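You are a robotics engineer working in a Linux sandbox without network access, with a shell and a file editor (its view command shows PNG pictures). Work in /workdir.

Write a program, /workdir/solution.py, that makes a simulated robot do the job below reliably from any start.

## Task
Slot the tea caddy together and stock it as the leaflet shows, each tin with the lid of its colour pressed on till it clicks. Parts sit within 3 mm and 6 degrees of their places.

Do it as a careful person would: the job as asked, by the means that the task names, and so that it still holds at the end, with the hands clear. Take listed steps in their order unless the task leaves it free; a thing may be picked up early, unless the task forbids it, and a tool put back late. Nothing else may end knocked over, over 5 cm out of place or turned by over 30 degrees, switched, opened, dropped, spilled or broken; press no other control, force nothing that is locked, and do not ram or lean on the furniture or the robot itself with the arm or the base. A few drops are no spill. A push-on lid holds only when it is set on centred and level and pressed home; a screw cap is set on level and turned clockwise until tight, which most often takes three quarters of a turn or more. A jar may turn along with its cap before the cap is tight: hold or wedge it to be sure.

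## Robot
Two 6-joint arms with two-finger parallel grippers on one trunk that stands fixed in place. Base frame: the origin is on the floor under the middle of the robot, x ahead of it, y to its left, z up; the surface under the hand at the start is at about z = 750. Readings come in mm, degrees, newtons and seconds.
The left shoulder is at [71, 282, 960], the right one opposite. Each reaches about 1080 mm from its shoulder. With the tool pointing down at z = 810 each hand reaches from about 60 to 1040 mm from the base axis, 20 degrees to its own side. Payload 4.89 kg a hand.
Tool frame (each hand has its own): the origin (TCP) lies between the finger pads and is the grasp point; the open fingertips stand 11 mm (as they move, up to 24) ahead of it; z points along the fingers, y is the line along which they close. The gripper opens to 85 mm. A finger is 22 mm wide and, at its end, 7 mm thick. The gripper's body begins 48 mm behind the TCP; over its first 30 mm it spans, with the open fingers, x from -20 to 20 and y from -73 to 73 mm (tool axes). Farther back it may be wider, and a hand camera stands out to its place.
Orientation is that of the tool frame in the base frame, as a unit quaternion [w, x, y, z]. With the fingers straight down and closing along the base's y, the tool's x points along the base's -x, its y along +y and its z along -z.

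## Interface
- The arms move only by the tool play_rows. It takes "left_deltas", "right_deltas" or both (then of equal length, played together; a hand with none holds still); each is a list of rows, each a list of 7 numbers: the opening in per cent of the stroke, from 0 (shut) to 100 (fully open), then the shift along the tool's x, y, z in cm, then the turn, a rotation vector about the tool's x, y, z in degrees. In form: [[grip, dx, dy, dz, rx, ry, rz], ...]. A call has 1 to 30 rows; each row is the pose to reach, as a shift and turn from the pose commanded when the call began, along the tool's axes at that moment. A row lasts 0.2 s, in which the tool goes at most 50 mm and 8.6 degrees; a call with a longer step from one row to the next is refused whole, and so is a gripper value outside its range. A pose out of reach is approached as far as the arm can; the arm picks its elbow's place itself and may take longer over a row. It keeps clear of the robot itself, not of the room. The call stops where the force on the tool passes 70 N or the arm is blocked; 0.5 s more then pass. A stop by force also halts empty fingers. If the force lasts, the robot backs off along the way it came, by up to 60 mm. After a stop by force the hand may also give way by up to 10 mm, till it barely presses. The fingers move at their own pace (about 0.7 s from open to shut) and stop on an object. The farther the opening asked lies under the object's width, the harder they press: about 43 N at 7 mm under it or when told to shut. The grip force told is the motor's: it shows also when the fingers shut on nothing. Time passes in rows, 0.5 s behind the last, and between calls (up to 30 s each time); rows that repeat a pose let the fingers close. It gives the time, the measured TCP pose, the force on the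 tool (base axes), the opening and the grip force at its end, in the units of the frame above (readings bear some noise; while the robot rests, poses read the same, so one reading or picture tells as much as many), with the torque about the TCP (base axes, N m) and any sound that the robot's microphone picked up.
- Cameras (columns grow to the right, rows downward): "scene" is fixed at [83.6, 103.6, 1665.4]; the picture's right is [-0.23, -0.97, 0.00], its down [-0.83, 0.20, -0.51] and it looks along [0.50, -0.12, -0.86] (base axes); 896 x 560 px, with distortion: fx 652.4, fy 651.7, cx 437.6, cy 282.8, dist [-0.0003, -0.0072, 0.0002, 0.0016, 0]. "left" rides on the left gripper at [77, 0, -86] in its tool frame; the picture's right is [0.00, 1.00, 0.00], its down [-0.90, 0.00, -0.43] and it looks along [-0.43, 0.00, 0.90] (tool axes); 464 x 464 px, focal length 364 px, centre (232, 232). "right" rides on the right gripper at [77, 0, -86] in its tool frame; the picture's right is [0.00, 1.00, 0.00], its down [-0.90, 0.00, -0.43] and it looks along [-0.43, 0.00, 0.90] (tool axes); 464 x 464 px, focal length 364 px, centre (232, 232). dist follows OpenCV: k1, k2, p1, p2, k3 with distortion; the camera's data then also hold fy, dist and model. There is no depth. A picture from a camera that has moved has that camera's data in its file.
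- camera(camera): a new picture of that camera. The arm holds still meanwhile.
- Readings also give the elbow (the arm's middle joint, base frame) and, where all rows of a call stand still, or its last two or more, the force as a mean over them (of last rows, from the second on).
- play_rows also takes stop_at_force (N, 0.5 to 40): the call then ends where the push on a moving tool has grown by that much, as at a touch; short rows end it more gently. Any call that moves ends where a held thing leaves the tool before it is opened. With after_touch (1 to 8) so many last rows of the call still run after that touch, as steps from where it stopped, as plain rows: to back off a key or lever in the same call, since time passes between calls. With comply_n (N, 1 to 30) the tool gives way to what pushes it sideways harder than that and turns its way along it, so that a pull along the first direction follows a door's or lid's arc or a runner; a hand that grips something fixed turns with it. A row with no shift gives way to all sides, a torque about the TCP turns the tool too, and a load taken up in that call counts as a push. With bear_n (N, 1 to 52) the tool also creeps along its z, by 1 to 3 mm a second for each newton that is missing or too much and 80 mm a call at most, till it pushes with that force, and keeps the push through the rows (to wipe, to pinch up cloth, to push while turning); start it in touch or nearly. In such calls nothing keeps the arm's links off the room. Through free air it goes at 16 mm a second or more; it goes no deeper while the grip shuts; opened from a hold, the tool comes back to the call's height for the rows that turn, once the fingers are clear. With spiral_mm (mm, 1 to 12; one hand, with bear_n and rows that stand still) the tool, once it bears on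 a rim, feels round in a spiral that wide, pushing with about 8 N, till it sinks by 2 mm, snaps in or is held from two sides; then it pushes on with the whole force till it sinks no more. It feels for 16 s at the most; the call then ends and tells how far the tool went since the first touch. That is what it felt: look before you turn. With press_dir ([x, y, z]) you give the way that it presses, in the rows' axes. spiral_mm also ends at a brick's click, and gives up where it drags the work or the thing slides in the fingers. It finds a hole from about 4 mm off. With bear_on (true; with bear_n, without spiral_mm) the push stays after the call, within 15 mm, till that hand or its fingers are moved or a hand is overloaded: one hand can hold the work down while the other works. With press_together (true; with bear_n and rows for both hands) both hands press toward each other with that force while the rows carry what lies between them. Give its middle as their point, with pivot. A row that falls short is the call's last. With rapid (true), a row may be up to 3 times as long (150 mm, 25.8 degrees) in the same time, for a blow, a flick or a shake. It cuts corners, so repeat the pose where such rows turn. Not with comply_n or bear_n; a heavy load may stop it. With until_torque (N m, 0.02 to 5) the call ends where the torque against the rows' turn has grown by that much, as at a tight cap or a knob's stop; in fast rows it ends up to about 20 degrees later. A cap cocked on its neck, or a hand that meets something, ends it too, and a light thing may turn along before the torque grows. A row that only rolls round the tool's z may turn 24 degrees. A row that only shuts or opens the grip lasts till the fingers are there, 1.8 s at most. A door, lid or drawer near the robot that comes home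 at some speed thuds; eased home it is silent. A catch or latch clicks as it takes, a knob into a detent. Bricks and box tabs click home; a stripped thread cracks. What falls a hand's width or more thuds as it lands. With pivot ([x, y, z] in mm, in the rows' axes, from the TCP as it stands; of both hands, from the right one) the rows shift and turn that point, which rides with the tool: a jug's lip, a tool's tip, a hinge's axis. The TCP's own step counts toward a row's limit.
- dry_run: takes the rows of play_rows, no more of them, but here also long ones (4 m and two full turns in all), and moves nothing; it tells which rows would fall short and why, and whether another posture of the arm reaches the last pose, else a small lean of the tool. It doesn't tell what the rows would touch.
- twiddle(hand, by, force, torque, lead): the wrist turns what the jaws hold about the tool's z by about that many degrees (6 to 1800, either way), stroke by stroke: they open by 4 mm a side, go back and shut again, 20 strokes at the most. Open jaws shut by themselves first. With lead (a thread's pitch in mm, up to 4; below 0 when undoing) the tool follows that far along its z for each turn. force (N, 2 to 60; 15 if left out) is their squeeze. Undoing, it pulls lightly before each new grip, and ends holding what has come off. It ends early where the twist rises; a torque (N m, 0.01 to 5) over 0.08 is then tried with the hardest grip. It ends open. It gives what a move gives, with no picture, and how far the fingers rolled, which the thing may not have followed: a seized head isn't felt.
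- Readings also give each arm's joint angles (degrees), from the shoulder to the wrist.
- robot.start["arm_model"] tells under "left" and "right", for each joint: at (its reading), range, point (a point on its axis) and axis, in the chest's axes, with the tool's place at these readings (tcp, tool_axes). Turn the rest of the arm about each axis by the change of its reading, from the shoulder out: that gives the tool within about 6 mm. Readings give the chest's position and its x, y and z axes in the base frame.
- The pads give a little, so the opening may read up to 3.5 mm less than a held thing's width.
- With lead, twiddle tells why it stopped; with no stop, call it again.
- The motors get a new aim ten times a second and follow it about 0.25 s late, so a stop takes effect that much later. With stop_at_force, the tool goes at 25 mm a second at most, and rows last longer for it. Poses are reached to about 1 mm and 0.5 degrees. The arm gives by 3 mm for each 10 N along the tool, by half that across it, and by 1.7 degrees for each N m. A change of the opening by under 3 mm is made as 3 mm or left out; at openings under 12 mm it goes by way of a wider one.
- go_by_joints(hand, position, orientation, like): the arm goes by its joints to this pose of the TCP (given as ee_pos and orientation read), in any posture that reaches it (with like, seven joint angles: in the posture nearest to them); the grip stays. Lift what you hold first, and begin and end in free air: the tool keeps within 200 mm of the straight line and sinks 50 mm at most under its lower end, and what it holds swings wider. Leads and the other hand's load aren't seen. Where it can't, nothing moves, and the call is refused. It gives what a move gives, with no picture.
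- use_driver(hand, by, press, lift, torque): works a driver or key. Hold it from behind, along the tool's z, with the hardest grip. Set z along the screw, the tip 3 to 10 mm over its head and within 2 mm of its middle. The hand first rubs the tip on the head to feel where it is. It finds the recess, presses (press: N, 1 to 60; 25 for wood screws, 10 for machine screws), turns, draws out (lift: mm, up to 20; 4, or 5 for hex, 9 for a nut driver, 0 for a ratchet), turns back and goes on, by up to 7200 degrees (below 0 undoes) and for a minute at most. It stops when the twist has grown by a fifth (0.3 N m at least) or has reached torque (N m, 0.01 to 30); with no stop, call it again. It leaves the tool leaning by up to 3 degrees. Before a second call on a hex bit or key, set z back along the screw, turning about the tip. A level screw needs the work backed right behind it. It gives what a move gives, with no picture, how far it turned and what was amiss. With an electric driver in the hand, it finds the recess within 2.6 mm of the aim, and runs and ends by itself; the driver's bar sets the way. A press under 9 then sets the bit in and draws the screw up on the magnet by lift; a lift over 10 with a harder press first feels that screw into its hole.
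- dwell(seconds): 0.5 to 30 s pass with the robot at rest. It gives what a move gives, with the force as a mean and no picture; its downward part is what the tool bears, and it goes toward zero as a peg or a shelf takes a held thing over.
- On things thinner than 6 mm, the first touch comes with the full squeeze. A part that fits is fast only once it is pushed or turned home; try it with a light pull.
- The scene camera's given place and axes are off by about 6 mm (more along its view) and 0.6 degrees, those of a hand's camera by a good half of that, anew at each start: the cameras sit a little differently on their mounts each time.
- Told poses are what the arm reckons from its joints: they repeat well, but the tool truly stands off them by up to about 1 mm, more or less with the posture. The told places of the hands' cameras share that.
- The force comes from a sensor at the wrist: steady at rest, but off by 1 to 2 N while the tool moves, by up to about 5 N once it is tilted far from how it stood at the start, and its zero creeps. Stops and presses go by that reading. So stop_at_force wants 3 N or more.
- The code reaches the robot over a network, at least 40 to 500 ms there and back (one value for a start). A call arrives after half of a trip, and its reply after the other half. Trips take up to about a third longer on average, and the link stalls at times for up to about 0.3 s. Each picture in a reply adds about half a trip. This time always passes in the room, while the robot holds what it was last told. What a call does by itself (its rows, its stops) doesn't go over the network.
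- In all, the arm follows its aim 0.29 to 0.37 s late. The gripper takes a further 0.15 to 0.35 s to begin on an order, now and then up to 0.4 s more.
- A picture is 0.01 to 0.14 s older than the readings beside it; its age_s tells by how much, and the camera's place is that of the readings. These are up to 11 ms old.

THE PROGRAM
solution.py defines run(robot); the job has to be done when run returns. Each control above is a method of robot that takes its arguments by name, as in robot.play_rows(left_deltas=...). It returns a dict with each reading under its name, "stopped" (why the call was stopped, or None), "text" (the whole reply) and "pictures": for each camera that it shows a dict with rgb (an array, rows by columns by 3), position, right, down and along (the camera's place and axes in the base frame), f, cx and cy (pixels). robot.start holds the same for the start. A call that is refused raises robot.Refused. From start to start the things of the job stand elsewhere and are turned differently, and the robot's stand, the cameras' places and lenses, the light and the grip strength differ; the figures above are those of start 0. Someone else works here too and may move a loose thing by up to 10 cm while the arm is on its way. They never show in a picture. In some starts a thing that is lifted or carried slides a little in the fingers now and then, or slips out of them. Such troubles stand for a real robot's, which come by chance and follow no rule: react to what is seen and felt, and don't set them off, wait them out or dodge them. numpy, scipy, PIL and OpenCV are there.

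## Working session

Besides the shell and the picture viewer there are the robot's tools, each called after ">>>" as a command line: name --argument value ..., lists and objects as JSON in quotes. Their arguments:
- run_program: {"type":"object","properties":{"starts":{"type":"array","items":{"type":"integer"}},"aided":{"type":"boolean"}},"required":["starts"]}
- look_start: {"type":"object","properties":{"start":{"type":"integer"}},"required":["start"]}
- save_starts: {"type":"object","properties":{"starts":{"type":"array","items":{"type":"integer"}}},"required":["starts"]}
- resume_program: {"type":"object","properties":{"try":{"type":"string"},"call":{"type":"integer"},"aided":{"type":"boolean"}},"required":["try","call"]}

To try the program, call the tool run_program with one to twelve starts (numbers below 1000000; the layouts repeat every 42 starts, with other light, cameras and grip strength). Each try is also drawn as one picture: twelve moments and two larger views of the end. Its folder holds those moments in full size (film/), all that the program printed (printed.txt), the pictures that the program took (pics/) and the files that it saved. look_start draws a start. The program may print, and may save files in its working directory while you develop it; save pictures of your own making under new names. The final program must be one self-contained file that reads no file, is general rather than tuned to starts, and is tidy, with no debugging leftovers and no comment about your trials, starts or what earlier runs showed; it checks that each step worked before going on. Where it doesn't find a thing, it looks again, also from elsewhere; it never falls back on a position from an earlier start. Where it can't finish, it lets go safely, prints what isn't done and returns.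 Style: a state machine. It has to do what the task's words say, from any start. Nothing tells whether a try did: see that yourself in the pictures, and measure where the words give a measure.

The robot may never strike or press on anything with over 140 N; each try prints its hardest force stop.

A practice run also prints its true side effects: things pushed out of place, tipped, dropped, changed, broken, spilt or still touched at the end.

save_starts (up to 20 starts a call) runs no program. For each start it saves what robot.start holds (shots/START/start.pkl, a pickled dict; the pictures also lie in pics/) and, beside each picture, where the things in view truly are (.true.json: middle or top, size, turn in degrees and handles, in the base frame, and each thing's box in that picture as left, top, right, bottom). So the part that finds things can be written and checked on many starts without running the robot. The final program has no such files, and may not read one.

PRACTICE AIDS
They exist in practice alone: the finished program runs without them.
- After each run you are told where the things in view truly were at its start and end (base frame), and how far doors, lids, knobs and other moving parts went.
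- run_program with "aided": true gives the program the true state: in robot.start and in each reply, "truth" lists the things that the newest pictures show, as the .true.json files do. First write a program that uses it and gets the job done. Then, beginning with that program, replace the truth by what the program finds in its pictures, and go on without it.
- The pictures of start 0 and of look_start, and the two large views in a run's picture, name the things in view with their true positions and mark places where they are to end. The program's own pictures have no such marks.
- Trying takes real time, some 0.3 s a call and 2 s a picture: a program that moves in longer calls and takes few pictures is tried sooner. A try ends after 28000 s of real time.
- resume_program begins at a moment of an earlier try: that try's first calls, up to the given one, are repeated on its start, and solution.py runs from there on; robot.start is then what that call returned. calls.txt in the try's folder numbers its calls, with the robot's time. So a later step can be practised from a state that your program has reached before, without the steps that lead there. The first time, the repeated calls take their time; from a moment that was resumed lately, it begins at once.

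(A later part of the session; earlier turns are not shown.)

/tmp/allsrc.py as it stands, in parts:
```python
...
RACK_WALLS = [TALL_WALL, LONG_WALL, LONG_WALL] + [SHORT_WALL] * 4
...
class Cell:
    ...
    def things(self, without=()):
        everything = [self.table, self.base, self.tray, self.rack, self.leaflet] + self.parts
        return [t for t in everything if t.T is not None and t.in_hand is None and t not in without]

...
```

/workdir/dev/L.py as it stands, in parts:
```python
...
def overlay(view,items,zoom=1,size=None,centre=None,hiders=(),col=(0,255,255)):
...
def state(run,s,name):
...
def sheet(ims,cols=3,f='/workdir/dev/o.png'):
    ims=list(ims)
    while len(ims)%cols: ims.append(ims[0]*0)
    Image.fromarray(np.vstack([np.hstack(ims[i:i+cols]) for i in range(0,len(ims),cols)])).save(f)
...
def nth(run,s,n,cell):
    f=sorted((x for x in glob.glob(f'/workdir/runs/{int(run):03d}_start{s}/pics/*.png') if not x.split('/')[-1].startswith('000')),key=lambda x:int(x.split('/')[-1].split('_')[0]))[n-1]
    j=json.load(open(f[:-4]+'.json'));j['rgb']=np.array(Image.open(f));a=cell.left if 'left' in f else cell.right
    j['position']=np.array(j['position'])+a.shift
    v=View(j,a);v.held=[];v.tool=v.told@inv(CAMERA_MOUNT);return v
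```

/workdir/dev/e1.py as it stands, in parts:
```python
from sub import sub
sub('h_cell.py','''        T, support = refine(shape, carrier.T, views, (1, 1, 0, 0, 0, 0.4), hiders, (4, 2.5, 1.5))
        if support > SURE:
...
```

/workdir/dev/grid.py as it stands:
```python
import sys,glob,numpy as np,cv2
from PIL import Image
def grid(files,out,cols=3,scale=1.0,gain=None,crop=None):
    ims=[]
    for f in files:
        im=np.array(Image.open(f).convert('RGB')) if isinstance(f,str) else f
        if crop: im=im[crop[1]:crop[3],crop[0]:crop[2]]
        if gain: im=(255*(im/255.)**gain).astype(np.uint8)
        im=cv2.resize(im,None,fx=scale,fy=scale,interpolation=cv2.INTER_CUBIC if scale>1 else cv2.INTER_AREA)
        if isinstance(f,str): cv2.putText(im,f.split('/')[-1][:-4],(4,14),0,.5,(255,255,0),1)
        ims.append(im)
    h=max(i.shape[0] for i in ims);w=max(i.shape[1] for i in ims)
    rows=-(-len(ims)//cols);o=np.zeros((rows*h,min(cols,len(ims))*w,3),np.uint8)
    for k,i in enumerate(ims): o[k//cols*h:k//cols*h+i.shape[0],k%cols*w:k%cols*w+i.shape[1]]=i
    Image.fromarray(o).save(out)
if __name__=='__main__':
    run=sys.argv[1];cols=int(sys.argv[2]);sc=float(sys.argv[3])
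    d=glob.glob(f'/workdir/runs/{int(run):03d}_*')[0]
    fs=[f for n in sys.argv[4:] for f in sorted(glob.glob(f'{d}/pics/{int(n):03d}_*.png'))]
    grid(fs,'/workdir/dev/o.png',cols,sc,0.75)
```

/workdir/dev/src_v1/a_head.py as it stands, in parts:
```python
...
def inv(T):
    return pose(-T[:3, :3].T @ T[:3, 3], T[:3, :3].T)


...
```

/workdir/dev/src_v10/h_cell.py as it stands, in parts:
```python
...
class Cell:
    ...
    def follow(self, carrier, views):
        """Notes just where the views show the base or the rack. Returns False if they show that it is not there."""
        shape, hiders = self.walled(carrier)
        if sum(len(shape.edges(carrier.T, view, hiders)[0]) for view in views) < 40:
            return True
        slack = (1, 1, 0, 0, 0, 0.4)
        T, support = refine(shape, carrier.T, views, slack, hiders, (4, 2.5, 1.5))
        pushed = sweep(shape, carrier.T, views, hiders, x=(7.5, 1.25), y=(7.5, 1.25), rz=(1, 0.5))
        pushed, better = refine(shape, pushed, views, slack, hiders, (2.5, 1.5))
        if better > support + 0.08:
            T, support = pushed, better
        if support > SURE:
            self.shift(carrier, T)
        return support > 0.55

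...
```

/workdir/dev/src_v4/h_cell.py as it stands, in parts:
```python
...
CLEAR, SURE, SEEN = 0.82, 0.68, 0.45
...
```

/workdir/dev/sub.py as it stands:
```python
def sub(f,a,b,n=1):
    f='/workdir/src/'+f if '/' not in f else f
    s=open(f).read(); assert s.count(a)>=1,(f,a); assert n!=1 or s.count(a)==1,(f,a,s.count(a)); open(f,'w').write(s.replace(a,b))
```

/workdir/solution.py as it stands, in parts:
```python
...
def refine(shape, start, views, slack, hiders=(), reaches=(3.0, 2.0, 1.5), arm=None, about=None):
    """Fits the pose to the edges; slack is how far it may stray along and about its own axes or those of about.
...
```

```bash
cd /workdir/dev && cat > e.py <<'E'
from sub import sub
sub('h_cell.py','''x=(7.5, 1.25), y=(7.5, 1.25), rz=(1, 0.5))
        pushed, better = refine(shape, pushed, views, slack, hiders, (2.5, 1.5))
        if better > support + 0.08:
''','''x=(7.5, 1.25), y=(7.5, 1.25), rz=(4, 1))
        pushed, better = refine(shape, pushed, views, slack, hiders, (2.5, 1.5))
        if better > max(support + 0.08, SURE):
''')
E
python e.py; grep -n "SURE" ../src/[a-g]_*.py | head -3; cd .. && ./build.sh dev/hook.py && python -c "import ast;ast.parse(open('solution.py').read())"
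```

```text
../src/g_stock.py:4:CLEAR, SURE, SEEN = 0.82, 0.68, 0.45
../src/g_stock.py:207:        starts = tumbled(shape, colour, place, near, platforms, known, alike) if near and best[1] < SURE else []
```

>>> run_program --starts '[178,179,183,184,185,186,187,188,189,190,191,192]'

```text
start 178: the program ran to its end; ended at 1266 s after 526 calls; force stops 0; side effects: none; picture: runs/039_start178/film.png
truly, at the start (base frame, mm): caddy base middle [464.0, 105.0, 760.0], turned -45.0 degrees; short wall middle [636.0, 257.0, 785.0], turned 43.0 degrees; short wall middle [659.0, 232.0, 785.0], turned 43.0 degrees; short wall middle [682.0, 208.0, 785.0], turned 43.0 degrees; short wall middle [706.0, 183.0, 785.0], turned 43.0 degrees; long wall middle [612.0, 282.0, 780.0], turned 43.0 degrees; long wall middle [589.0, 307.0, 780.0], turned 43.0 degrees; tall wall middle [566.0, 331.0, 810.0], turned 43.0 degrees; green tea tin middle [725.0, -67.0, 793.0], turned -45.0 degrees; red tea tin middle [925.0, 73.0, 787.0], turned 83.0 degrees; yellow tea tin middle [686.0, -292.0, 791.0], turned -46.0 degrees; white pot middle [806.0, -95.0, 800.0], turned 34.0 degrees; white name clip middle [970.0, 20.0, 760.0], turned 12.0 degrees; brown pot middle [810.0, 35.0, 798.0], turned -72.0 degrees; brown name clip middle [768.0, 142.0, 760.0], turned 172.0 degrees; blue pot middle [833.0, -190.0, 794.0], turned -126.0 degrees
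truly, at the end (base frame, mm): caddy base middle [465.0, 106.0, 760.0], turned -45.0 degrees; short wall middle [489.0, 82.0, 787.0], turned 45.0 degrees; short wall middle [537.0, 34.0, 787.0], turned 45.0 degrees; short wall middle [441.0, 131.0, 787.0], turned 45.0 degrees; short wall middle [393.0, 179.0, 787.0], turned 45.0 degrees; long wall middle [417.0, 59.0, 792.0], turned -45.0 degrees; long wall middle [465.0, 107.0, 792.0], turned -45.0 degrees; tall wall middle [513.0, 154.0, 822.0], turned -45.0 degrees; green tea tin middle [442.0, 177.0, 807.0], turned -32.0 degrees; red tea tin middle [489.0, 130.0, 807.0], turned 138.0 degrees; yellow tea tin middle [537.0, 81.0, 807.0], turned 117.0 degrees; white pot middle [393.0, 130.0, 814.0], turned 68.0 degrees; white name clip middle [370.0, 107.0, 807.0], turned 135.0 degrees; brown pot middle [440.0, 82.0, 814.0], turned -27.0 degrees; brown name clip middle [416.0, 59.0, 807.0], turned 135.0 degrees; blue pot middle [489.0, 33.0, 814.0], turned -21.0 degrees
The caddy is put together and stocked.
526 calls recover@96 survey@99 replan@240 recover@328 survey@331 recover@462 survey@463

start 179: the program ran to its end; ended at 956 s after 448 calls; force stops 0; side effects: none; picture: runs/039_start179/film.png
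truly, at the start (base frame, mm): caddy base middle [452.0, 172.0, 760.0], turned -39.0 degrees; short wall middle [643.0, 332.0, 785.0], turned 45.0 degrees; short wall middle [668.0, 308.0, 785.0], turned 45.0 degrees; short wall middle [692.0, 284.0, 785.0], turned 45.0 degrees; short wall middle [716.0, 260.0, 785.0], turned 45.0 degrees; long wall middle [619.0, 356.0, 780.0], turned 45.0 degrees; long wall middle [595.0, 380.0, 780.0], turned 45.0 degrees; tall wall middle [571.0, 404.0, 810.0], turned 45.0 degrees; green tea tin middle [725.0, 4.0, 793.0], turned -45.0 degrees; red tea tin middle [705.0, -234.0, 790.0], turned -102.0 degrees; yellow tea tin middle [665.0, 64.0, 793.0], turned -45.0 degrees; white pot middle [899.0, -42.0, 794.0], turned -105.0 degrees; white name clip middle [583.0, 235.0, 760.0], turned -61.0 degrees; brown pot middle [932.0, 129.0, 794.0], turned -88.0 degrees; brown name clip middle [648.0, -127.0, 766.0], turned 162.0 degrees; blue pot middle [692.0, 136.0, 800.0], turned -55.0 degrees
truly, at the end (base frame, mm): caddy base middle [453.0, 173.0, 760.0], turned -38.0 degrees; short wall middle [532.0, 109.0, 787.0], turned 51.0 degrees; short wall middle [479.0, 151.0, 787.0], turned 51.0 degrees; short wall middle [426.0, 194.0, 787.0], turned 51.0 degrees; short wall middle [373.0, 236.0, 787.0], turned 51.0 degrees; long wall middle [410.0, 119.0, 792.0], turned -39.0 degrees; long wall middle [453.0, 172.0, 792.0], turned -39.0 degrees; tall wall middle [495.0, 226.0, 822.0], turned -39.0 degrees; green tea tin middle [421.0, 242.0, 807.0], turned -38.0 degrees; red tea tin middle [475.0, 199.0, 807.0], turned 54.0 degrees; yellow tea tin middle [527.0, 155.0, 807.0], turned -68.0 degrees; white pot middle [378.0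, 188.0, 814.0], turned -69.0 degrees; white name clip middle [357.0, 161.0, 807.0], turned -39.0 degrees; brown pot middle [431.0, 145.0, 814.0], turned -22.0 degrees; brown name clip middle [411.0, 119.0, 807.0], turned 141.0 degrees; blue pot middle [485.0, 103.0, 814.0], turned -34.0 degrees
The caddy is put together and stocked.
448 calls survey@166 recover@271 recover@348 survey@352

start 183: the program ran to its end; ended at 590 s after 196 calls; force stops 0; side effects: none; picture: runs/039_start183/film.png
truly, at the start (base frame, mm): caddy base middle [442.0, -40.0, 760.0], turned -51.0 degrees; short wall middle [643.0, 120.0, 785.0], turned 45.0 degrees; short wall middle [668.0, 96.0, 785.0], turned 45.0 degrees; short wall middle [692.0, 72.0, 785.0], turned 45.0 degrees; short wall middle [716.0, 48.0, 785.0], turned 45.0 degrees; long wall middle [619.0, 144.0, 780.0], turned 45.0 degrees; long wall middle [595.0, 168.0, 780.0], turned 45.0 degrees; tall wall middle [571.0, 192.0, 810.0], turned 45.0 degrees; green tea tin middle [725.0, -209.0, 793.0], turned -45.0 degrees; red tea tin middle [796.0, -293.0, 793.0], turned 73.0 degrees; yellow tea tin middle [663.0, -166.0, 793.0], turned -78.0 degrees; white pot middle [914.0, -26.0, 794.0], turned 45.0 degrees; white name clip middle [895.0, -274.0, 760.0], turned -103.0 degrees; brown pot middle [646.0, -276.0, 800.0], turned 9.0 degrees; brown name clip middle [835.0, -193.0, 766.0], turned -66.0 degrees; blue pot middle [742.0, -32.0, 798.0], turned 152.0 degrees
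truly, at the end (base frame, mm): caddy base middle [442.0, -40.0, 760.0], turned -51.0 degrees; short wall middle [507.0, -119.0, 787.0], turned 39.0 degrees; short wall middle [464.0, -66.0, 787.0], turned 39.0 degrees; short wall middle [421.0, -14.0, 787.0], turned 39.0 degrees; short wall middle [377.0, 39.0, 787.0], turned 39.0 degrees; long wall middle [390.0, -83.0, 792.0], turned -50.0 degrees; long wall middle [595.0, 170.0, 780.0], turned 45.0 degrees; tall wall middle [591.0, 130.0, 793.0], turned 45.0 degrees; green tea tin middle [725.0, -209.0, 793.0], turned -45.0 degrees; red tea tin middle [796.0, -293.0, 793.0], turned 73.0 degrees; yellow tea tin middle [663.0, -166.0, 793.0], turned -78.0 degrees; white pot middle [914.0, -26.0, 794.0], turned 45.0 degrees; white name clip middle [895.0, -274.0, 760.0], turned -103.0 degrees; brown pot middle [646.0, -276.0, 800.0], turned 9.0 degrees; brown name clip middle [835.0, -193.0, 766.0], turned -66.0 degrees; blue pot middle [742.0, -32.0, 798.0], turned 152.0 degrees
Not done: long wall, tall wall, white name clip, brown name clip, blue name clip, green tin, red tin, yellow tin, green lid, red lid, yellow lid, white pot, brown pot, blue pot (the tall wall cannot be got at).
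196 calls recover@156 survey@159 shove@170 recover@175 recover@180 recover@185 recover@190

start 184: the program ran to its end; ended at 1178 s after 515 calls; force stops 0; side effects: none; picture: runs/039_start184/film.png
truly, at the start (base frame, mm): caddy base middle [504.0, 23.0, 760.0], turned -50.0 degrees; short wall middle [714.0, 191.0, 785.0], turned 45.0 degrees; short wall middle [738.0, 167.0, 785.0], turned 45.0 degrees; short wall middle [762.0, 143.0, 785.0], turned 45.0 degrees; short wall middle [786.0, 119.0, 785.0], turned 45.0 degrees; long wall middle [690.0, 215.0, 780.0], turned 45.0 degrees; long wall middle [666.0, 239.0, 780.0], turned 45.0 degrees; tall wall middle [642.0, 263.0, 810.0], turned 45.0 degrees; green tea tin middle [795.0, -138.0, 793.0], turned -45.0 degrees; red tea tin middle [856.0, -198.0, 793.0], turned -45.0 degrees; yellow tea tin middle [904.0, -134.0, 793.0], turned -141.0 degrees; white pot middle [970.0, 73.0, 794.0], turned -41.0 degrees; white name clip middle [573.0, -185.0, 760.0], turned -175.0 degrees; brown pot middle [976.0, -200.0, 794.0], turned -161.0 degrees; brown name clip middle [681.0, -291.0, 755.0], turned 164.0 degrees; blue pot middle [894.0, -38.0, 797.0], turned -34.0 degrees
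truly, at the end (base frame, mm): caddy base middle [504.0, 23.0, 760.0], turned -50.0 degrees; short wall middle [570.0, -56.0, 787.0], turned 40.0 degrees; short wall middle [526.0, -4.0, 787.0], turned 40.0 degrees; short wall middle [483.0, 49.0, 787.0], turned 40.0 degrees; short wall middle [439.0, 101.0, 787.0], turned 40.0 degrees; long wall middle [452.0, -21.0, 792.0], turned 130.0 degrees; long wall middle [504.0, 22.0, 792.0], turned 130.0 degrees; tall wall middle [557.0, 66.0, 822.0], turned 130.0 degrees; green tea tin middle [487.0, 97.0, 807.0], turned 12.0 degrees; red tea tin middle [531.0, 43.0, 807.0], turned 40.0 degrees; yellow tea tin middle [575.0, -8.0, 807.0], turned -26.0 degrees; white pot middle [435.0, 52.0, 814.0], turned -17.0 degrees; white name clip middle [409.0, 31.0, 807.0], turned 130.0 degrees; brown pot middle [478.0, 0.0, 814.0], turned -61.0 degrees; brown name clip middle [452.0, -21.0, 807.0], turned 130.0 degrees; blue pot middle [522.0, -52.0, 814.0], turned 37.0 degrees
The caddy is put together and stocked.
515 calls recover@306 survey@310

start 185: the program ran to its end; ended at 1012 s after 440 calls; force stops 0; side effects: none; picture: runs/039_start185/film.png
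truly, at the start (base frame, mm): caddy base middle [515.0, -6.0, 760.0], turned -45.0 degrees; short wall middle [679.0, 156.0, 785.0], turned 45.0 degrees; short wall middle [703.0, 132.0, 785.0], turned 45.0 degrees; short wall middle [727.0, 107.0, 785.0], turned 45.0 degrees; short wall middle [751.0, 83.0, 785.0], turned 45.0 degrees; long wall middle [655.0, 180.0, 780.0], turned 45.0 degrees; long wall middle [631.0, 204.0, 780.0], turned 45.0 degrees; tall wall middle [607.0, 228.0, 810.0], turned 45.0 degrees; green tea tin middle [760.0, -173.0, 793.0], turned -45.0 degrees; red tea tin middle [822.0, 36.0, 787.0], turned -17.0 degrees; yellow tea tin middle [903.0, -8.0, 787.0], turned 67.0 degrees; white pot middle [963.0, -119.0, 794.0], turned 42.0 degrees; white name clip middle [560.0, -206.0, 766.0], turned -135.0 degrees; brown pot middle [872.0, -277.0, 797.0], turned 43.0 degrees; brown name clip middle [852.0, -111.0, 766.0], turned 97.0 degrees; blue pot middle [940.0, -243.0, 794.0], turned 86.0 degrees
truly, at the end (base frame, mm): caddy base middle [517.0, -5.0, 760.0], turned -45.0 degrees; short wall middle [588.0, -77.0, 787.0], turned 45.0 degrees; short wall middle [541.0, -29.0, 787.0], turned 45.0 degrees; short wall middle [493.0, 20.0, 787.0], turned 45.0 degrees; short wall middle [445.0, 68.0, 787.0], turned 45.0 degrees; long wall middle [469.0, -53.0, 792.0], turned -45.0 degrees; long wall middle [516.0, -5.0, 792.0], turned 135.0 degrees; tall wall middle [565.0, 43.0, 822.0], turned 135.0 degrees; green tea tin middle [493.0, 67.0, 807.0], turned -1.0 degrees; red tea tin middle [542.0, 19.0, 807.0], turned -3.0 degrees; yellow tea tin middle [588.0, -29.0, 807.0], turned 127.0 degrees; white pot middle [444.0, 19.0, 814.0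], turned 86.0 degrees; white name clip middle [421.0, -4.0, 807.0], turned 135.0 degrees; brown pot middle [492.0, -29.0, 814.0], turned 163.0 degrees; brown name clip middle [468.0, -52.0, 807.0], turned 135.0 degrees; blue pot middle [540.0, -78.0, 814.0], turned -154.0 degrees
The caddy is put together and stocked.
440 calls

start 186: the program ran to its end; ended at 1071 s after 460 calls; force stops 0; side effects: none; picture: runs/039_start186/film.png
truly, at the start (base frame, mm): caddy base middle [474.0, 21.0, 760.0], turned -45.0 degrees; short wall middle [643.0, 191.0, 785.0], turned 45.0 degrees; short wall middle [668.0, 167.0, 785.0], turned 45.0 degrees; short wall middle [692.0, 143.0, 785.0], turned 45.0 degrees; short wall middle [716.0, 119.0, 785.0], turned 45.0 degrees; long wall middle [619.0, 215.0, 780.0], turned 45.0 degrees; long wall middle [595.0, 239.0, 780.0], turned 45.0 degrees; tall wall middle [571.0, 263.0, 810.0], turned 45.0 degrees; green tea tin middle [725.0, -138.0, 793.0], turned -45.0 degrees; red tea tin middle [797.0, -230.0, 793.0], turned 71.0 degrees; yellow tea tin middle [674.0, -69.0, 793.0], turned 40.0 degrees; white pot middle [941.0, -120.0, 794.0], turned -70.0 degrees; white name clip middle [583.0, -213.0, 766.0], turned 70.0 degrees; brown pot middle [740.0, -37.0, 800.0], turned -139.0 degrees; brown name clip middle [555.0, -101.0, 760.0], turned -135.0 degrees; blue pot middle [696.0, -216.0, 800.0], turned -156.0 degrees
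truly, at the end (base frame, mm): caddy base middle [474.0, 21.0, 760.0], turned -45.0 degrees; short wall middle [546.0, -51.0, 787.0], turned 45.0 degrees; short wall middle [498.0, -3.0, 787.0], turned 45.0 degrees; short wall middle [450.0, 45.0, 787.0], turned 45.0 degrees; short wall middle [402.0, 93.0, 787.0], turned 45.0 degrees; long wall middle [426.0, -27.0, 792.0], turned -45.0 degrees; long wall middle [474.0, 21.0, 792.0], turned -45.0 degrees; tall wall middle [522.0, 69.0, 822.0], turned -45.0 degrees; green tea tin middle [451.0, 93.0, 807.0], turned -44.0 degrees; red tea tin middle [499.0, 45.0, 807.0], turned -169.0 degrees; yellow tea tin middle [547.0, -2.0, 807.0], turned 10.0 degrees; white pot middle [401.0, 45.0, 814.0], turned -25.0 degrees; white name clip middle [378.0, 21.0, 807.0], turned 135.0 degrees; brown pot middle [450.0, -4.0, 814.0], turned -154.0 degrees; brown name clip middle [425.0, -26.0, 807.0], turned -45.0 degrees; blue pot middle [498.0, -51.0, 814.0], turned -81.0 degrees
The caddy is put together and stocked.
460 calls

start 187: the program ran to its end; ended at 1323 s after 503 calls; force stops 0; side effects: none; picture: runs/039_start187/film.png
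truly, at the start (base frame, mm): caddy base middle [501.0, -3.0, 760.0], turned -44.0 degrees; short wall middle [679.0, 156.0, 785.0], turned 45.0 degrees; short wall middle [703.0, 132.0, 785.0], turned 45.0 degrees; short wall middle [727.0, 107.0, 785.0], turned 45.0 degrees; short wall middle [751.0, 83.0, 785.0], turned 45.0 degrees; long wall middle [655.0, 180.0, 780.0], turned 45.0 degrees; long wall middle [631.0, 204.0, 780.0], turned 45.0 degrees; tall wall middle [607.0, 228.0, 810.0], turned 45.0 degrees; green tea tin middle [760.0, -173.0, 793.0], turned -45.0 degrees; red tea tin middle [820.0, -233.0, 793.0], turned -45.0 degrees; yellow tea tin middle [728.0, -92.0, 793.0], turned 19.0 degrees; white pot middle [940.0, -194.0, 798.0], turned -15.0 degrees; white name clip middle [676.0, -359.0, 755.0], turned 149.0 degrees; brown pot middle [892.0, -270.0, 794.0], turned 80.0 degrees; brown name clip middle [1021.0, -85.0, 760.0], turned 123.0 degrees; blue pot middle [880.0, 7.0, 794.0], turned -2.0 degrees
truly, at the end (base frame, mm): caddy base middle [501.0, -4.0, 760.0], turned -44.0 degrees; short wall middle [575.0, -74.0, 787.0], turned 46.0 degrees; short wall middle [526.0, -27.0, 787.0], turned 46.0 degrees; short wall middle [477.0, 20.0, 787.0], turned 46.0 degrees; short wall middle [428.0, 67.0, 787.0], turned 46.0 degrees; long wall middle [454.0, -53.0, 792.0], turned 136.0 degrees; long wall middle [502.0, -4.0, 792.0], turned -44.0 degrees; tall wall middle [549.0, 45.0, 822.0], turned -44.0 degrees; green tea tin middle [476.0, 67.0, 807.0], turned 1.0 degrees; red tea tin middle [526.0, 22.0, 807.0], turned 46.0 degrees; yellow tea tin middle [576.0, -26.0, 807.0], turned -10.0 degrees; white pot middle [428.0, 18.0, 814.0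], turned 45.0 degrees; white name clip middle [406.0, -6.0, 807.0], turned -44.0 degrees; brown pot middle [478.0, -29.0, 814.0], turned -158.0 degrees; brown name clip middle [454.0, -53.0, 807.0], turned 136.0 degrees; blue pot middle [528.0, -76.0, 814.0], turned 74.0 degrees
The caddy is put together and stocked.
503 calls survey@276

start 188: the program ran to its end; ended at 1130 s after 448 calls; force stops 0; side effects: none; picture: runs/039_start188/film.png
truly, at the start (base frame, mm): caddy base middle [346.0, 359.0, 760.0], turned -3.0 degrees; short wall middle [370.0, 590.0, 785.0], turned 90.0 degrees; short wall middle [404.0, 590.0, 785.0], turned 90.0 degrees; short wall middle [438.0, 590.0, 785.0], turned 90.0 degrees; short wall middle [472.0, 590.0, 785.0], turned 90.0 degrees; long wall middle [336.0, 590.0, 780.0], turned 90.0 degrees; long wall middle [302.0, 590.0, 780.0], turned 90.0 degrees; tall wall middle [268.0, 590.0, 810.0], turned 90.0 degrees; green tea tin middle [660.0, 415.0, 793.0], turned 0.0 degrees; red tea tin middle [786.0, 353.0, 793.0], turned -65.0 degrees; yellow tea tin middle [582.0, 322.0, 793.0], turned -135.0 degrees; white pot middle [628.0, 635.0, 794.0], turned -174.0 degrees; white name clip middle [827.0, 230.0, 760.0], turned 156.0 degrees; brown pot middle [666.0, 557.0, 797.0], turned 94.0 degrees; brown name clip middle [489.0, 230.0, 760.0], turned 43.0 degrees; blue pot middle [583.0, 524.0, 800.0], turned -123.0 degrees
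truly, at the end (base frame, mm): caddy base middle [346.0, 359.0, 760.0], turned -2.0 degrees; short wall middle [448.0, 354.0, 787.0], turned 88.0 degrees; short wall middle [380.0, 357.0, 787.0], turned 88.0 degrees; short wall middle [312.0, 360.0, 787.0], turned 88.0 degrees; short wall middle [244.0, 363.0, 787.0], turned 88.0 degrees; long wall middle [343.0, 291.0, 792.0], turned 178.0 degrees; long wall middle [346.0, 358.0, 792.0], turned 178.0 degrees; tall wall middle [349.0, 426.0, 822.0], turned 178.0 degrees; green tea tin middle [280.0, 397.0, 807.0], turned 13.0 degrees; red tea tin middle [348.0, 394.0, 807.0], turned -97.0 degrees; yellow tea tin middle [416.0, 389.0, 807.0], turned -138.0 degrees; white pot middle [277.0, 328.0, 814.0], turned 169.0 degrees; white name clip middle [276.0, 293.0, 807.0], turned -2.0 degrees; brown pot middle [345.0, 325.0, 814.0], turned 121.0 degrees; brown name clip middle [344.0, 290.0, 807.0], turned -2.0 degrees; blue pot middle [412.0, 322.0, 814.0], turned -125.0 degrees
The caddy is put together and stocked.
448 calls

start 189: the program ran to its end; ended at 1088 s after 441 calls; force stops 0; side effects: none; picture: runs/039_start189/film.png
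truly, at the start (base frame, mm): caddy base middle [447.0, 95.0, 760.0], turned -46.0 degrees; short wall middle [637.0, 259.0, 785.0], turned 45.0 degrees; short wall middle [661.0, 235.0, 785.0], turned 45.0 degrees; short wall middle [686.0, 211.0, 785.0], turned 45.0 degrees; short wall middle [710.0, 187.0, 785.0], turned 45.0 degrees; long wall middle [613.0, 282.0, 780.0], turned 45.0 degrees; long wall middle [589.0, 306.0, 780.0], turned 45.0 degrees; tall wall middle [565.0, 330.0, 810.0], turned 45.0 degrees; green tea tin middle [725.0, -67.0, 793.0], turned -45.0 degrees; red tea tin middle [780.0, -208.0, 792.0], turned -17.0 degrees; yellow tea tin middle [656.0, 0.0, 793.0], turned 76.0 degrees; white pot middle [907.0, 104.0, 794.0], turned -172.0 degrees; white name clip middle [861.0, -178.0, 760.0], turned 76.0 degrees; brown pot middle [969.0, 2.0, 794.0], turned 72.0 degrees; brown name clip middle [520.0, -95.0, 766.0], turned 0.0 degrees; blue pot middle [780.0, 64.0, 798.0], turned 47.0 degrees
truly, at the end (base frame, mm): caddy base middle [447.0, 95.0, 760.0], turned -46.0 degrees; short wall middle [518.0, 22.0, 787.0], turned 44.0 degrees; short wall middle [471.0, 71.0, 787.0], turned 44.0 degrees; short wall middle [424.0, 120.0, 787.0], turned 44.0 degrees; short wall middle [377.0, 169.0, 787.0], turned 44.0 degrees; long wall middle [398.0, 48.0, 792.0], turned 134.0 degrees; long wall middle [448.0, 95.0, 792.0], turned 134.0 degrees; tall wall middle [496.0, 143.0, 822.0], turned 134.0 degrees; green tea tin middle [426.0, 169.0, 807.0], turned -47.0 degrees; red tea tin middle [473.0, 119.0, 807.0], turned 101.0 degrees; yellow tea tin middle [519.0, 70.0, 807.0], turned 45.0 degrees; white pot middle [375.0, 121.0, 814.0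], turned -174.0 degrees; white name clip middle [351.0, 97.0, 807.0], turned 134.0 degrees; brown pot middle [423.0, 72.0, 814.0], turned 146.0 degrees; brown name clip middle [398.0, 48.0, 807.0], turned -46.0 degrees; blue pot middle [470.0, 23.0, 814.0], turned 91.0 degrees
The caddy is put together and stocked.
441 calls

start 190: the program ran to its end; ended at 1095 s after 489 calls; force stops 0; side effects: none; picture: runs/039_start190/film.png
truly, at the start (base frame, mm): caddy base middle [544.0, -50.0, 760.0], turned -45.0 degrees; short wall middle [714.0, 120.0, 785.0], turned 45.0 degrees; short wall middle [738.0, 96.0, 785.0], turned 45.0 degrees; short wall middle [762.0, 72.0, 785.0], turned 45.0 degrees; short wall middle [786.0, 48.0, 785.0], turned 45.0 degrees; long wall middle [690.0, 144.0, 780.0], turned 45.0 degrees; long wall middle [666.0, 168.0, 780.0], turned 45.0 degrees; tall wall middle [642.0, 192.0, 810.0], turned 45.0 degrees; green tea tin middle [795.0, -209.0, 793.0], turned -45.0 degrees; red tea tin middle [710.0, -51.0, 787.0], turned 122.0 degrees; yellow tea tin middle [900.0, 52.0, 787.0], turned -22.0 degrees; white pot middle [959.0, -223.0, 800.0], turned 164.0 degrees; white name clip middle [657.0, -210.0, 766.0], turned 19.0 degrees; brown pot middle [733.0, -139.0, 800.0], turned 90.0 degrees; brown name clip middle [791.0, -459.0, 760.0], turned 29.0 degrees; blue pot middle [845.0, -149.0, 800.0], turned -11.0 degrees
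truly, at the end (base frame, mm): caddy base middle [545.0, -49.0, 760.0], turned -45.0 degrees; short wall middle [616.0, -121.0, 787.0], turned 45.0 degrees; short wall middle [569.0, -73.0, 787.0], turned 45.0 degrees; short wall middle [521.0, -25.0, 787.0], turned 45.0 degrees; short wall middle [473.0, 23.0, 787.0], turned 45.0 degrees; long wall middle [496.0, -97.0, 792.0], turned -45.0 degrees; long wall middle [544.0, -49.0, 792.0], turned 135.0 degrees; tall wall middle [592.0, -1.0, 822.0], turned 135.0 degrees; green tea tin middle [522.0, 23.0, 807.0], turned -105.0 degrees; red tea tin middle [570.0, -25.0, 807.0], turned 122.0 degrees; yellow tea tin middle [617.0, -73.0, 807.0], turned 39.0 degrees; white pot middle [472.0, -25.0, 814.0], turned -151.0 degrees; white name clip middle [447.0, -48.0, 807.0], turned 135.0 degrees; brown pot middle [521.0, -74.0, 814.0], turned 135.0 degrees; brown name clip middle [495.0, -96.0, 807.0], turned 134.0 degrees; blue pot middle [568.0, -121.0, 814.0], turned 34.0 degrees
The caddy is put together and stocked.
489 calls

start 191: the program ran to its end; ended at 1165 s after 490 calls; force stops 0; side effects: none; picture: runs/039_start191/film.png
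truly, at the start (base frame, mm): caddy base middle [532.0, 40.0, 760.0], turned -40.0 degrees; short wall middle [714.0, 191.0, 785.0], turned 45.0 degrees; short wall middle [738.0, 167.0, 785.0], turned 45.0 degrees; short wall middle [762.0, 143.0, 785.0], turned 45.0 degrees; short wall middle [786.0, 119.0, 785.0], turned 45.0 degrees; long wall middle [690.0, 215.0, 780.0], turned 45.0 degrees; long wall middle [666.0, 239.0, 780.0], turned 45.0 degrees; tall wall middle [642.0, 263.0, 810.0], turned 45.0 degrees; green tea tin middle [795.0, -138.0, 793.0], turned -45.0 degrees; red tea tin middle [811.0, -228.0, 793.0], turned -123.0 degrees; yellow tea tin middle [990.0, -2.0, 787.0], turned -100.0 degrees; white pot middle [921.0, -95.0, 800.0], turned -167.0 degrees; white name clip middle [547.0, -156.0, 760.0], turned 140.0 degrees; brown pot middle [899.0, 88.0, 794.0], turned -134.0 degrees; brown name clip middle [640.0, -250.0, 755.0], turned 132.0 degrees; blue pot middle [781.0, -15.0, 800.0], turned 172.0 degrees
truly, at the end (base frame, mm): caddy base middle [532.0, 40.0, 760.0], turned -40.0 degrees; short wall middle [611.0, -25.0, 787.0], turned 50.0 degrees; short wall middle [559.0, 18.0, 787.0], turned 50.0 degrees; short wall middle [506.0, 62.0, 787.0], turned 50.0 degrees; short wall middle [454.0, 106.0, 787.0], turned 50.0 degrees; long wall middle [489.0, -12.0, 792.0], turned -40.0 degrees; long wall middle [533.0, 40.0, 792.0], turned -40.0 degrees; tall wall middle [576.0, 92.0, 822.0], turned -40.0 degrees; green tea tin middle [503.0, 109.0, 807.0], turned 6.0 degrees; red tea tin middle [554.0, 66.0, 807.0], turned 5.0 degrees; yellow tea tin middle [608.0, 23.0, 807.0], turned -5.0 degrees; white pot middle [459.0, 57.0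, 814.0], turned -116.0 degrees; white name clip middle [437.0, 31.0, 807.0], turned 140.0 degrees; brown pot middle [511.0, 13.0, 814.0], turned -84.0 degrees; brown name clip middle [489.0, -12.0, 807.0], turned -40.0 degrees; blue pot middle [563.0, -30.0, 814.0], turned -168.0 degrees
The caddy is put together and stocked.
490 calls recover@317 survey@321

start 192: the program ran to its end; ended at 1050 s after 491 calls; force stops 0; side effects: none; picture: runs/039_start192/film.png
truly, at the start (base frame, mm): caddy base middle [445.0, 24.0, 760.0], turned -47.0 degrees; short wall middle [643.0, 191.0, 785.0], turned 45.0 degrees; short wall middle [668.0, 167.0, 785.0], turned 45.0 degrees; short wall middle [692.0, 143.0, 785.0], turned 45.0 degrees; short wall middle [716.0, 119.0, 785.0], turned 45.0 degrees; long wall middle [619.0, 215.0, 780.0], turned 45.0 degrees; long wall middle [595.0, 239.0, 780.0], turned 45.0 degrees; tall wall middle [571.0, 263.0, 810.0], turned 45.0 degrees; green tea tin middle [713.0, -132.0, 793.0], turned -45.0 degrees; red tea tin middle [925.0, -25.0, 787.0], turned 63.0 degrees; yellow tea tin middle [848.0, 83.0, 787.0], turned -46.0 degrees; white pot middle [948.0, -131.0, 794.0], turned 123.0 degrees; white name clip middle [704.0, -270.0, 766.0], turned -119.0 degrees; brown pot middle [668.0, -32.0, 800.0], turned 131.0 degrees; brown name clip middle [831.0, -64.0, 764.0], turned -150.0 degrees; blue pot middle [768.0, 21.0, 794.0], turned 129.0 degrees
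truly, at the end (base frame, mm): caddy base middle [445.0, 24.0, 760.0], turned -47.0 degrees; short wall middle [514.0, -51.0, 787.0], turned 43.0 degrees; short wall middle [468.0, -1.0, 787.0], turned 43.0 degrees; short wall middle [422.0, 49.0, 787.0], turned 43.0 degrees; short wall middle [376.0, 99.0, 787.0], turned 43.0 degrees; long wall middle [395.0, -22.0, 792.0], turned -48.0 degrees; long wall middle [445.0, 24.0, 792.0], turned 133.0 degrees; tall wall middle [495.0, 70.0, 822.0], turned 133.0 degrees; green tea tin middle [425.0, 97.0, 807.0], turned -48.0 degrees; red tea tin middle [471.0, 47.0, 807.0], turned 136.0 degrees; yellow tea tin middle [516.0, -3.0, 807.0], turned -79.0 degrees; white pot middle [374.0, 51.0, 814.0], turned -180.0 degrees; white name clip middle [350.0, 27.0, 807.0], turned -47.0 degrees; brown pot middle [421.0, 0.0, 814.0], turned 174.0 degrees; brown name clip middle [395.0, -23.0, 807.0], turned 133.0 degrees; blue pot middle [466.0, -50.0, 814.0], turned 127.0 degrees
The caddy is put together and stocked.
491 calls
```

```bash
cd /workdir && grep -n "call 1[4-9]" -A9 runs/039_start183/log.txt | cut -c1-170 | sed -n 1,90p; ls runs/039_start183/pics | tail -22 | grep png | tr '\n' ' '; ls runs/039_start183 | grep "state_1[5-9]" | tr '\n' ' '
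```

```text
3:survey None call 18 pic 9 t 34 None
4-   balance left [0.953 0.991 1.055]
5-   find green lid 16 0.95 ([574.6, 129.4, 6.0], 0)
6-   find red lid 16 0.95 ([653.9, 102.2, -0.0], 0)
7-   find yellow lid 16 0.99 ([601.7, 425.4, 0.0], 0)
8-   find green tin 16 0.82 ([489.7, 214.5, 6.0], 0)
9-   find red tin 16 0.92 ([599.9, 205.4, 6.0], 0)
10-   find yellow tin 16 0.83 ([415.7, 200.4, 6.0], 0)
11-   find white pot 16 0.97 ([494.5, 477.6, 0.0], 0)
12-   find brown pot 16 0.9 ([481.8, 110.3, 6.0], 0)
--
75:sight long wall call 147 pic 44 t 327 
76-   fit long wall 1 0.93 [0.3, 0.1]
77:sight tall wall call 149 pic 45 t 332 
78-   fit tall wall 1 0.96 [0.4, 0.2]
79-   plan left STOPOVER 4.6 lean 0 open 16.0
80-   fit_level 1 0.72 [0.3, 0.1]
81-   fit tall wall 2 0.97 [0.9, 0.5]
82-   STOP 156 stopped in row 6 (left hand): the held thing left the tool; the commanded pose is now the measured one []
83:recover tall wall call 156 pic 47 t 349 the tall wall slipped out of the fingers
84:sight tall wall call 157 pic 47 t 351 
85-   follow rack True [0.9, 0.1]
86-   fit tall wall 1 0.21 [1.6, 0.6]
87:survey tall wall call 159 pic 48 t 355 the tall wall is not to be found
88-   find tall wall 3 0.88 ([107.6, 399.3, 65.6], 115)
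89:sight long wall call 166 pic 51 t 369 
90-   fit long wall 1 0.9 [1.7, 3.0]
91:sight tall wall call 168 pic 52 t 395 
92-   fit tall wall 1 0.93 [0.1, 0.1]
93:shove tall wall call 170 pic 53 t 401 
94-   feel 10 False -0.2 [0.2, 1.1, 0.4]
95:sight tall wall call 173 pic 53 t 416 
96-   fit tall wall 1 0.91 [6.7, 0.0]
97:recover tall wall call 175 pic 54 t 419 the tall wall cannot be got at
98:sight long wall call 176 pic 54 t 451 
99-   fit long wall 1 0.92 [0.6, 2.8]
100:sight tall wall call 178 pic 55 t 453 
101-   fit tall wall 1 0.9 [0.3, 0.2]
102:recover tall wall call 180 pic 56 t 459 the tall wall cannot be got at
103:sight long wall call 181 pic 56 t 491 
104-   fit long wall 1 0.86 [0.2, 0.8]
105:sight tall wall call 183 pic 57 t 494 
106-   fit tall wall 1 0.9 [0.2, 0.1]
107:recover tall wall call 185 pic 58 t 500 the tall wall cannot be got at
108:sight long wall call 186 pic 58 t 532 
109-   fit long wall 1 0.91 [0.3, 0.9]
110:sight tall wall call 188 pic 59 t 535 
111-   fit tall wall 1 0.9 [0.3, 0.3]
112:recover tall wall call 190 pic 60 t 542 the tall wall cannot be got at
113:sight long wall call 191 pic 60 t 573 
114-   fit long wall 1 0.88 [0.3, 0.4]
115:sight tall wall call 193 pic 61 t 576 
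116-   fit tall wall 1 0.9 [0.2, 0.3]
117:finish tall wall call 195 pic 62 t 585 
202_left.png 204_left.png 210_left.png 214_left.png 216_left.png 220_left.png 222_left.png 226_left.png 228_left.png 232_left.png 234_left.png state_151_choose.pkl state_156_recover.pkl state_157_sight.pkl state_166_find_stock.pkl state_166_sight.pkl state_168_choose.pkl state_168_sight.pkl state_170_choose.pkl state_173_sight.pkl state_175_choose.pkl state_175_recover.pkl state_176_sight.pkl state_178_choose.pkl state_178_sight.pkl state_180_choose.pkl state_180_recover.pkl state_181_sight.pkl state_183_choose.pkl state_183_sight.pkl state_185_choose.pkl state_185_recover.pkl state_186_sight.pkl state_188_choose.pkl state_188_sight.pkl state_190_choose.pkl state_190_recover.pkl state_191_sight.pkl state_193_choose.pkl state_193_sight.pkl state_195_choose.pkl state_195_finish.pkl 
```

```bash
cd /workdir/dev && cat > t1.py <<'E'
from L import *
j=state(39,183,'175_choose');c=j.cell
for t in c.things():
    if t.shape in RACK_WALLS or t is c.rack: print(t.name,(inv(c.rack.T)@t.T)[:3].T.ravel())
ims=[]
for n in (49,51,52,53,54,55):
    v=nth(39,183,n,c);ims.append(overlay(v,[(t.shape,t.T) for t in c.parts if t.name=='tall wall']))
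sheet(ims)
E
python t1.py
```

```text
rack [ 1. -0. -0. -0.  1. -0.  0.  0.  1.  0.  0.  0.]
tall wall [ -0.    -1.    -0.    -0.42   0.    -0.91   0.91   0.    -0.42 -92.84 -30.35  65.57]
long wall [ -0.     1.     0.    -1.    -0.    -0.05  -0.05  -0.     1.   -69.31   0.65   9.07]
long wall [   1.     -0.1     0.      0.1     1.      0.     -0.      0.      1.    -36.47 -323.18   19.89]
short wall [   0.1     1.      0.     -1.      0.1    -0.     -0.      0.      1.     71.69 -265.43   10.15]
short wall [   0.1     1.      0.     -1.      0.1    -0.     -0.      0.      1.      4.02 -258.81    9.98]
short wall [   0.1     1.      0.     -1.      0.1    -0.     -0.      0.      1.    -63.66 -252.19    9.81]
short wall [   0.1     1.      0.     -1.      0.1    -0.     -0.      0.      1.   -131.34 -245.57    9.65]
```

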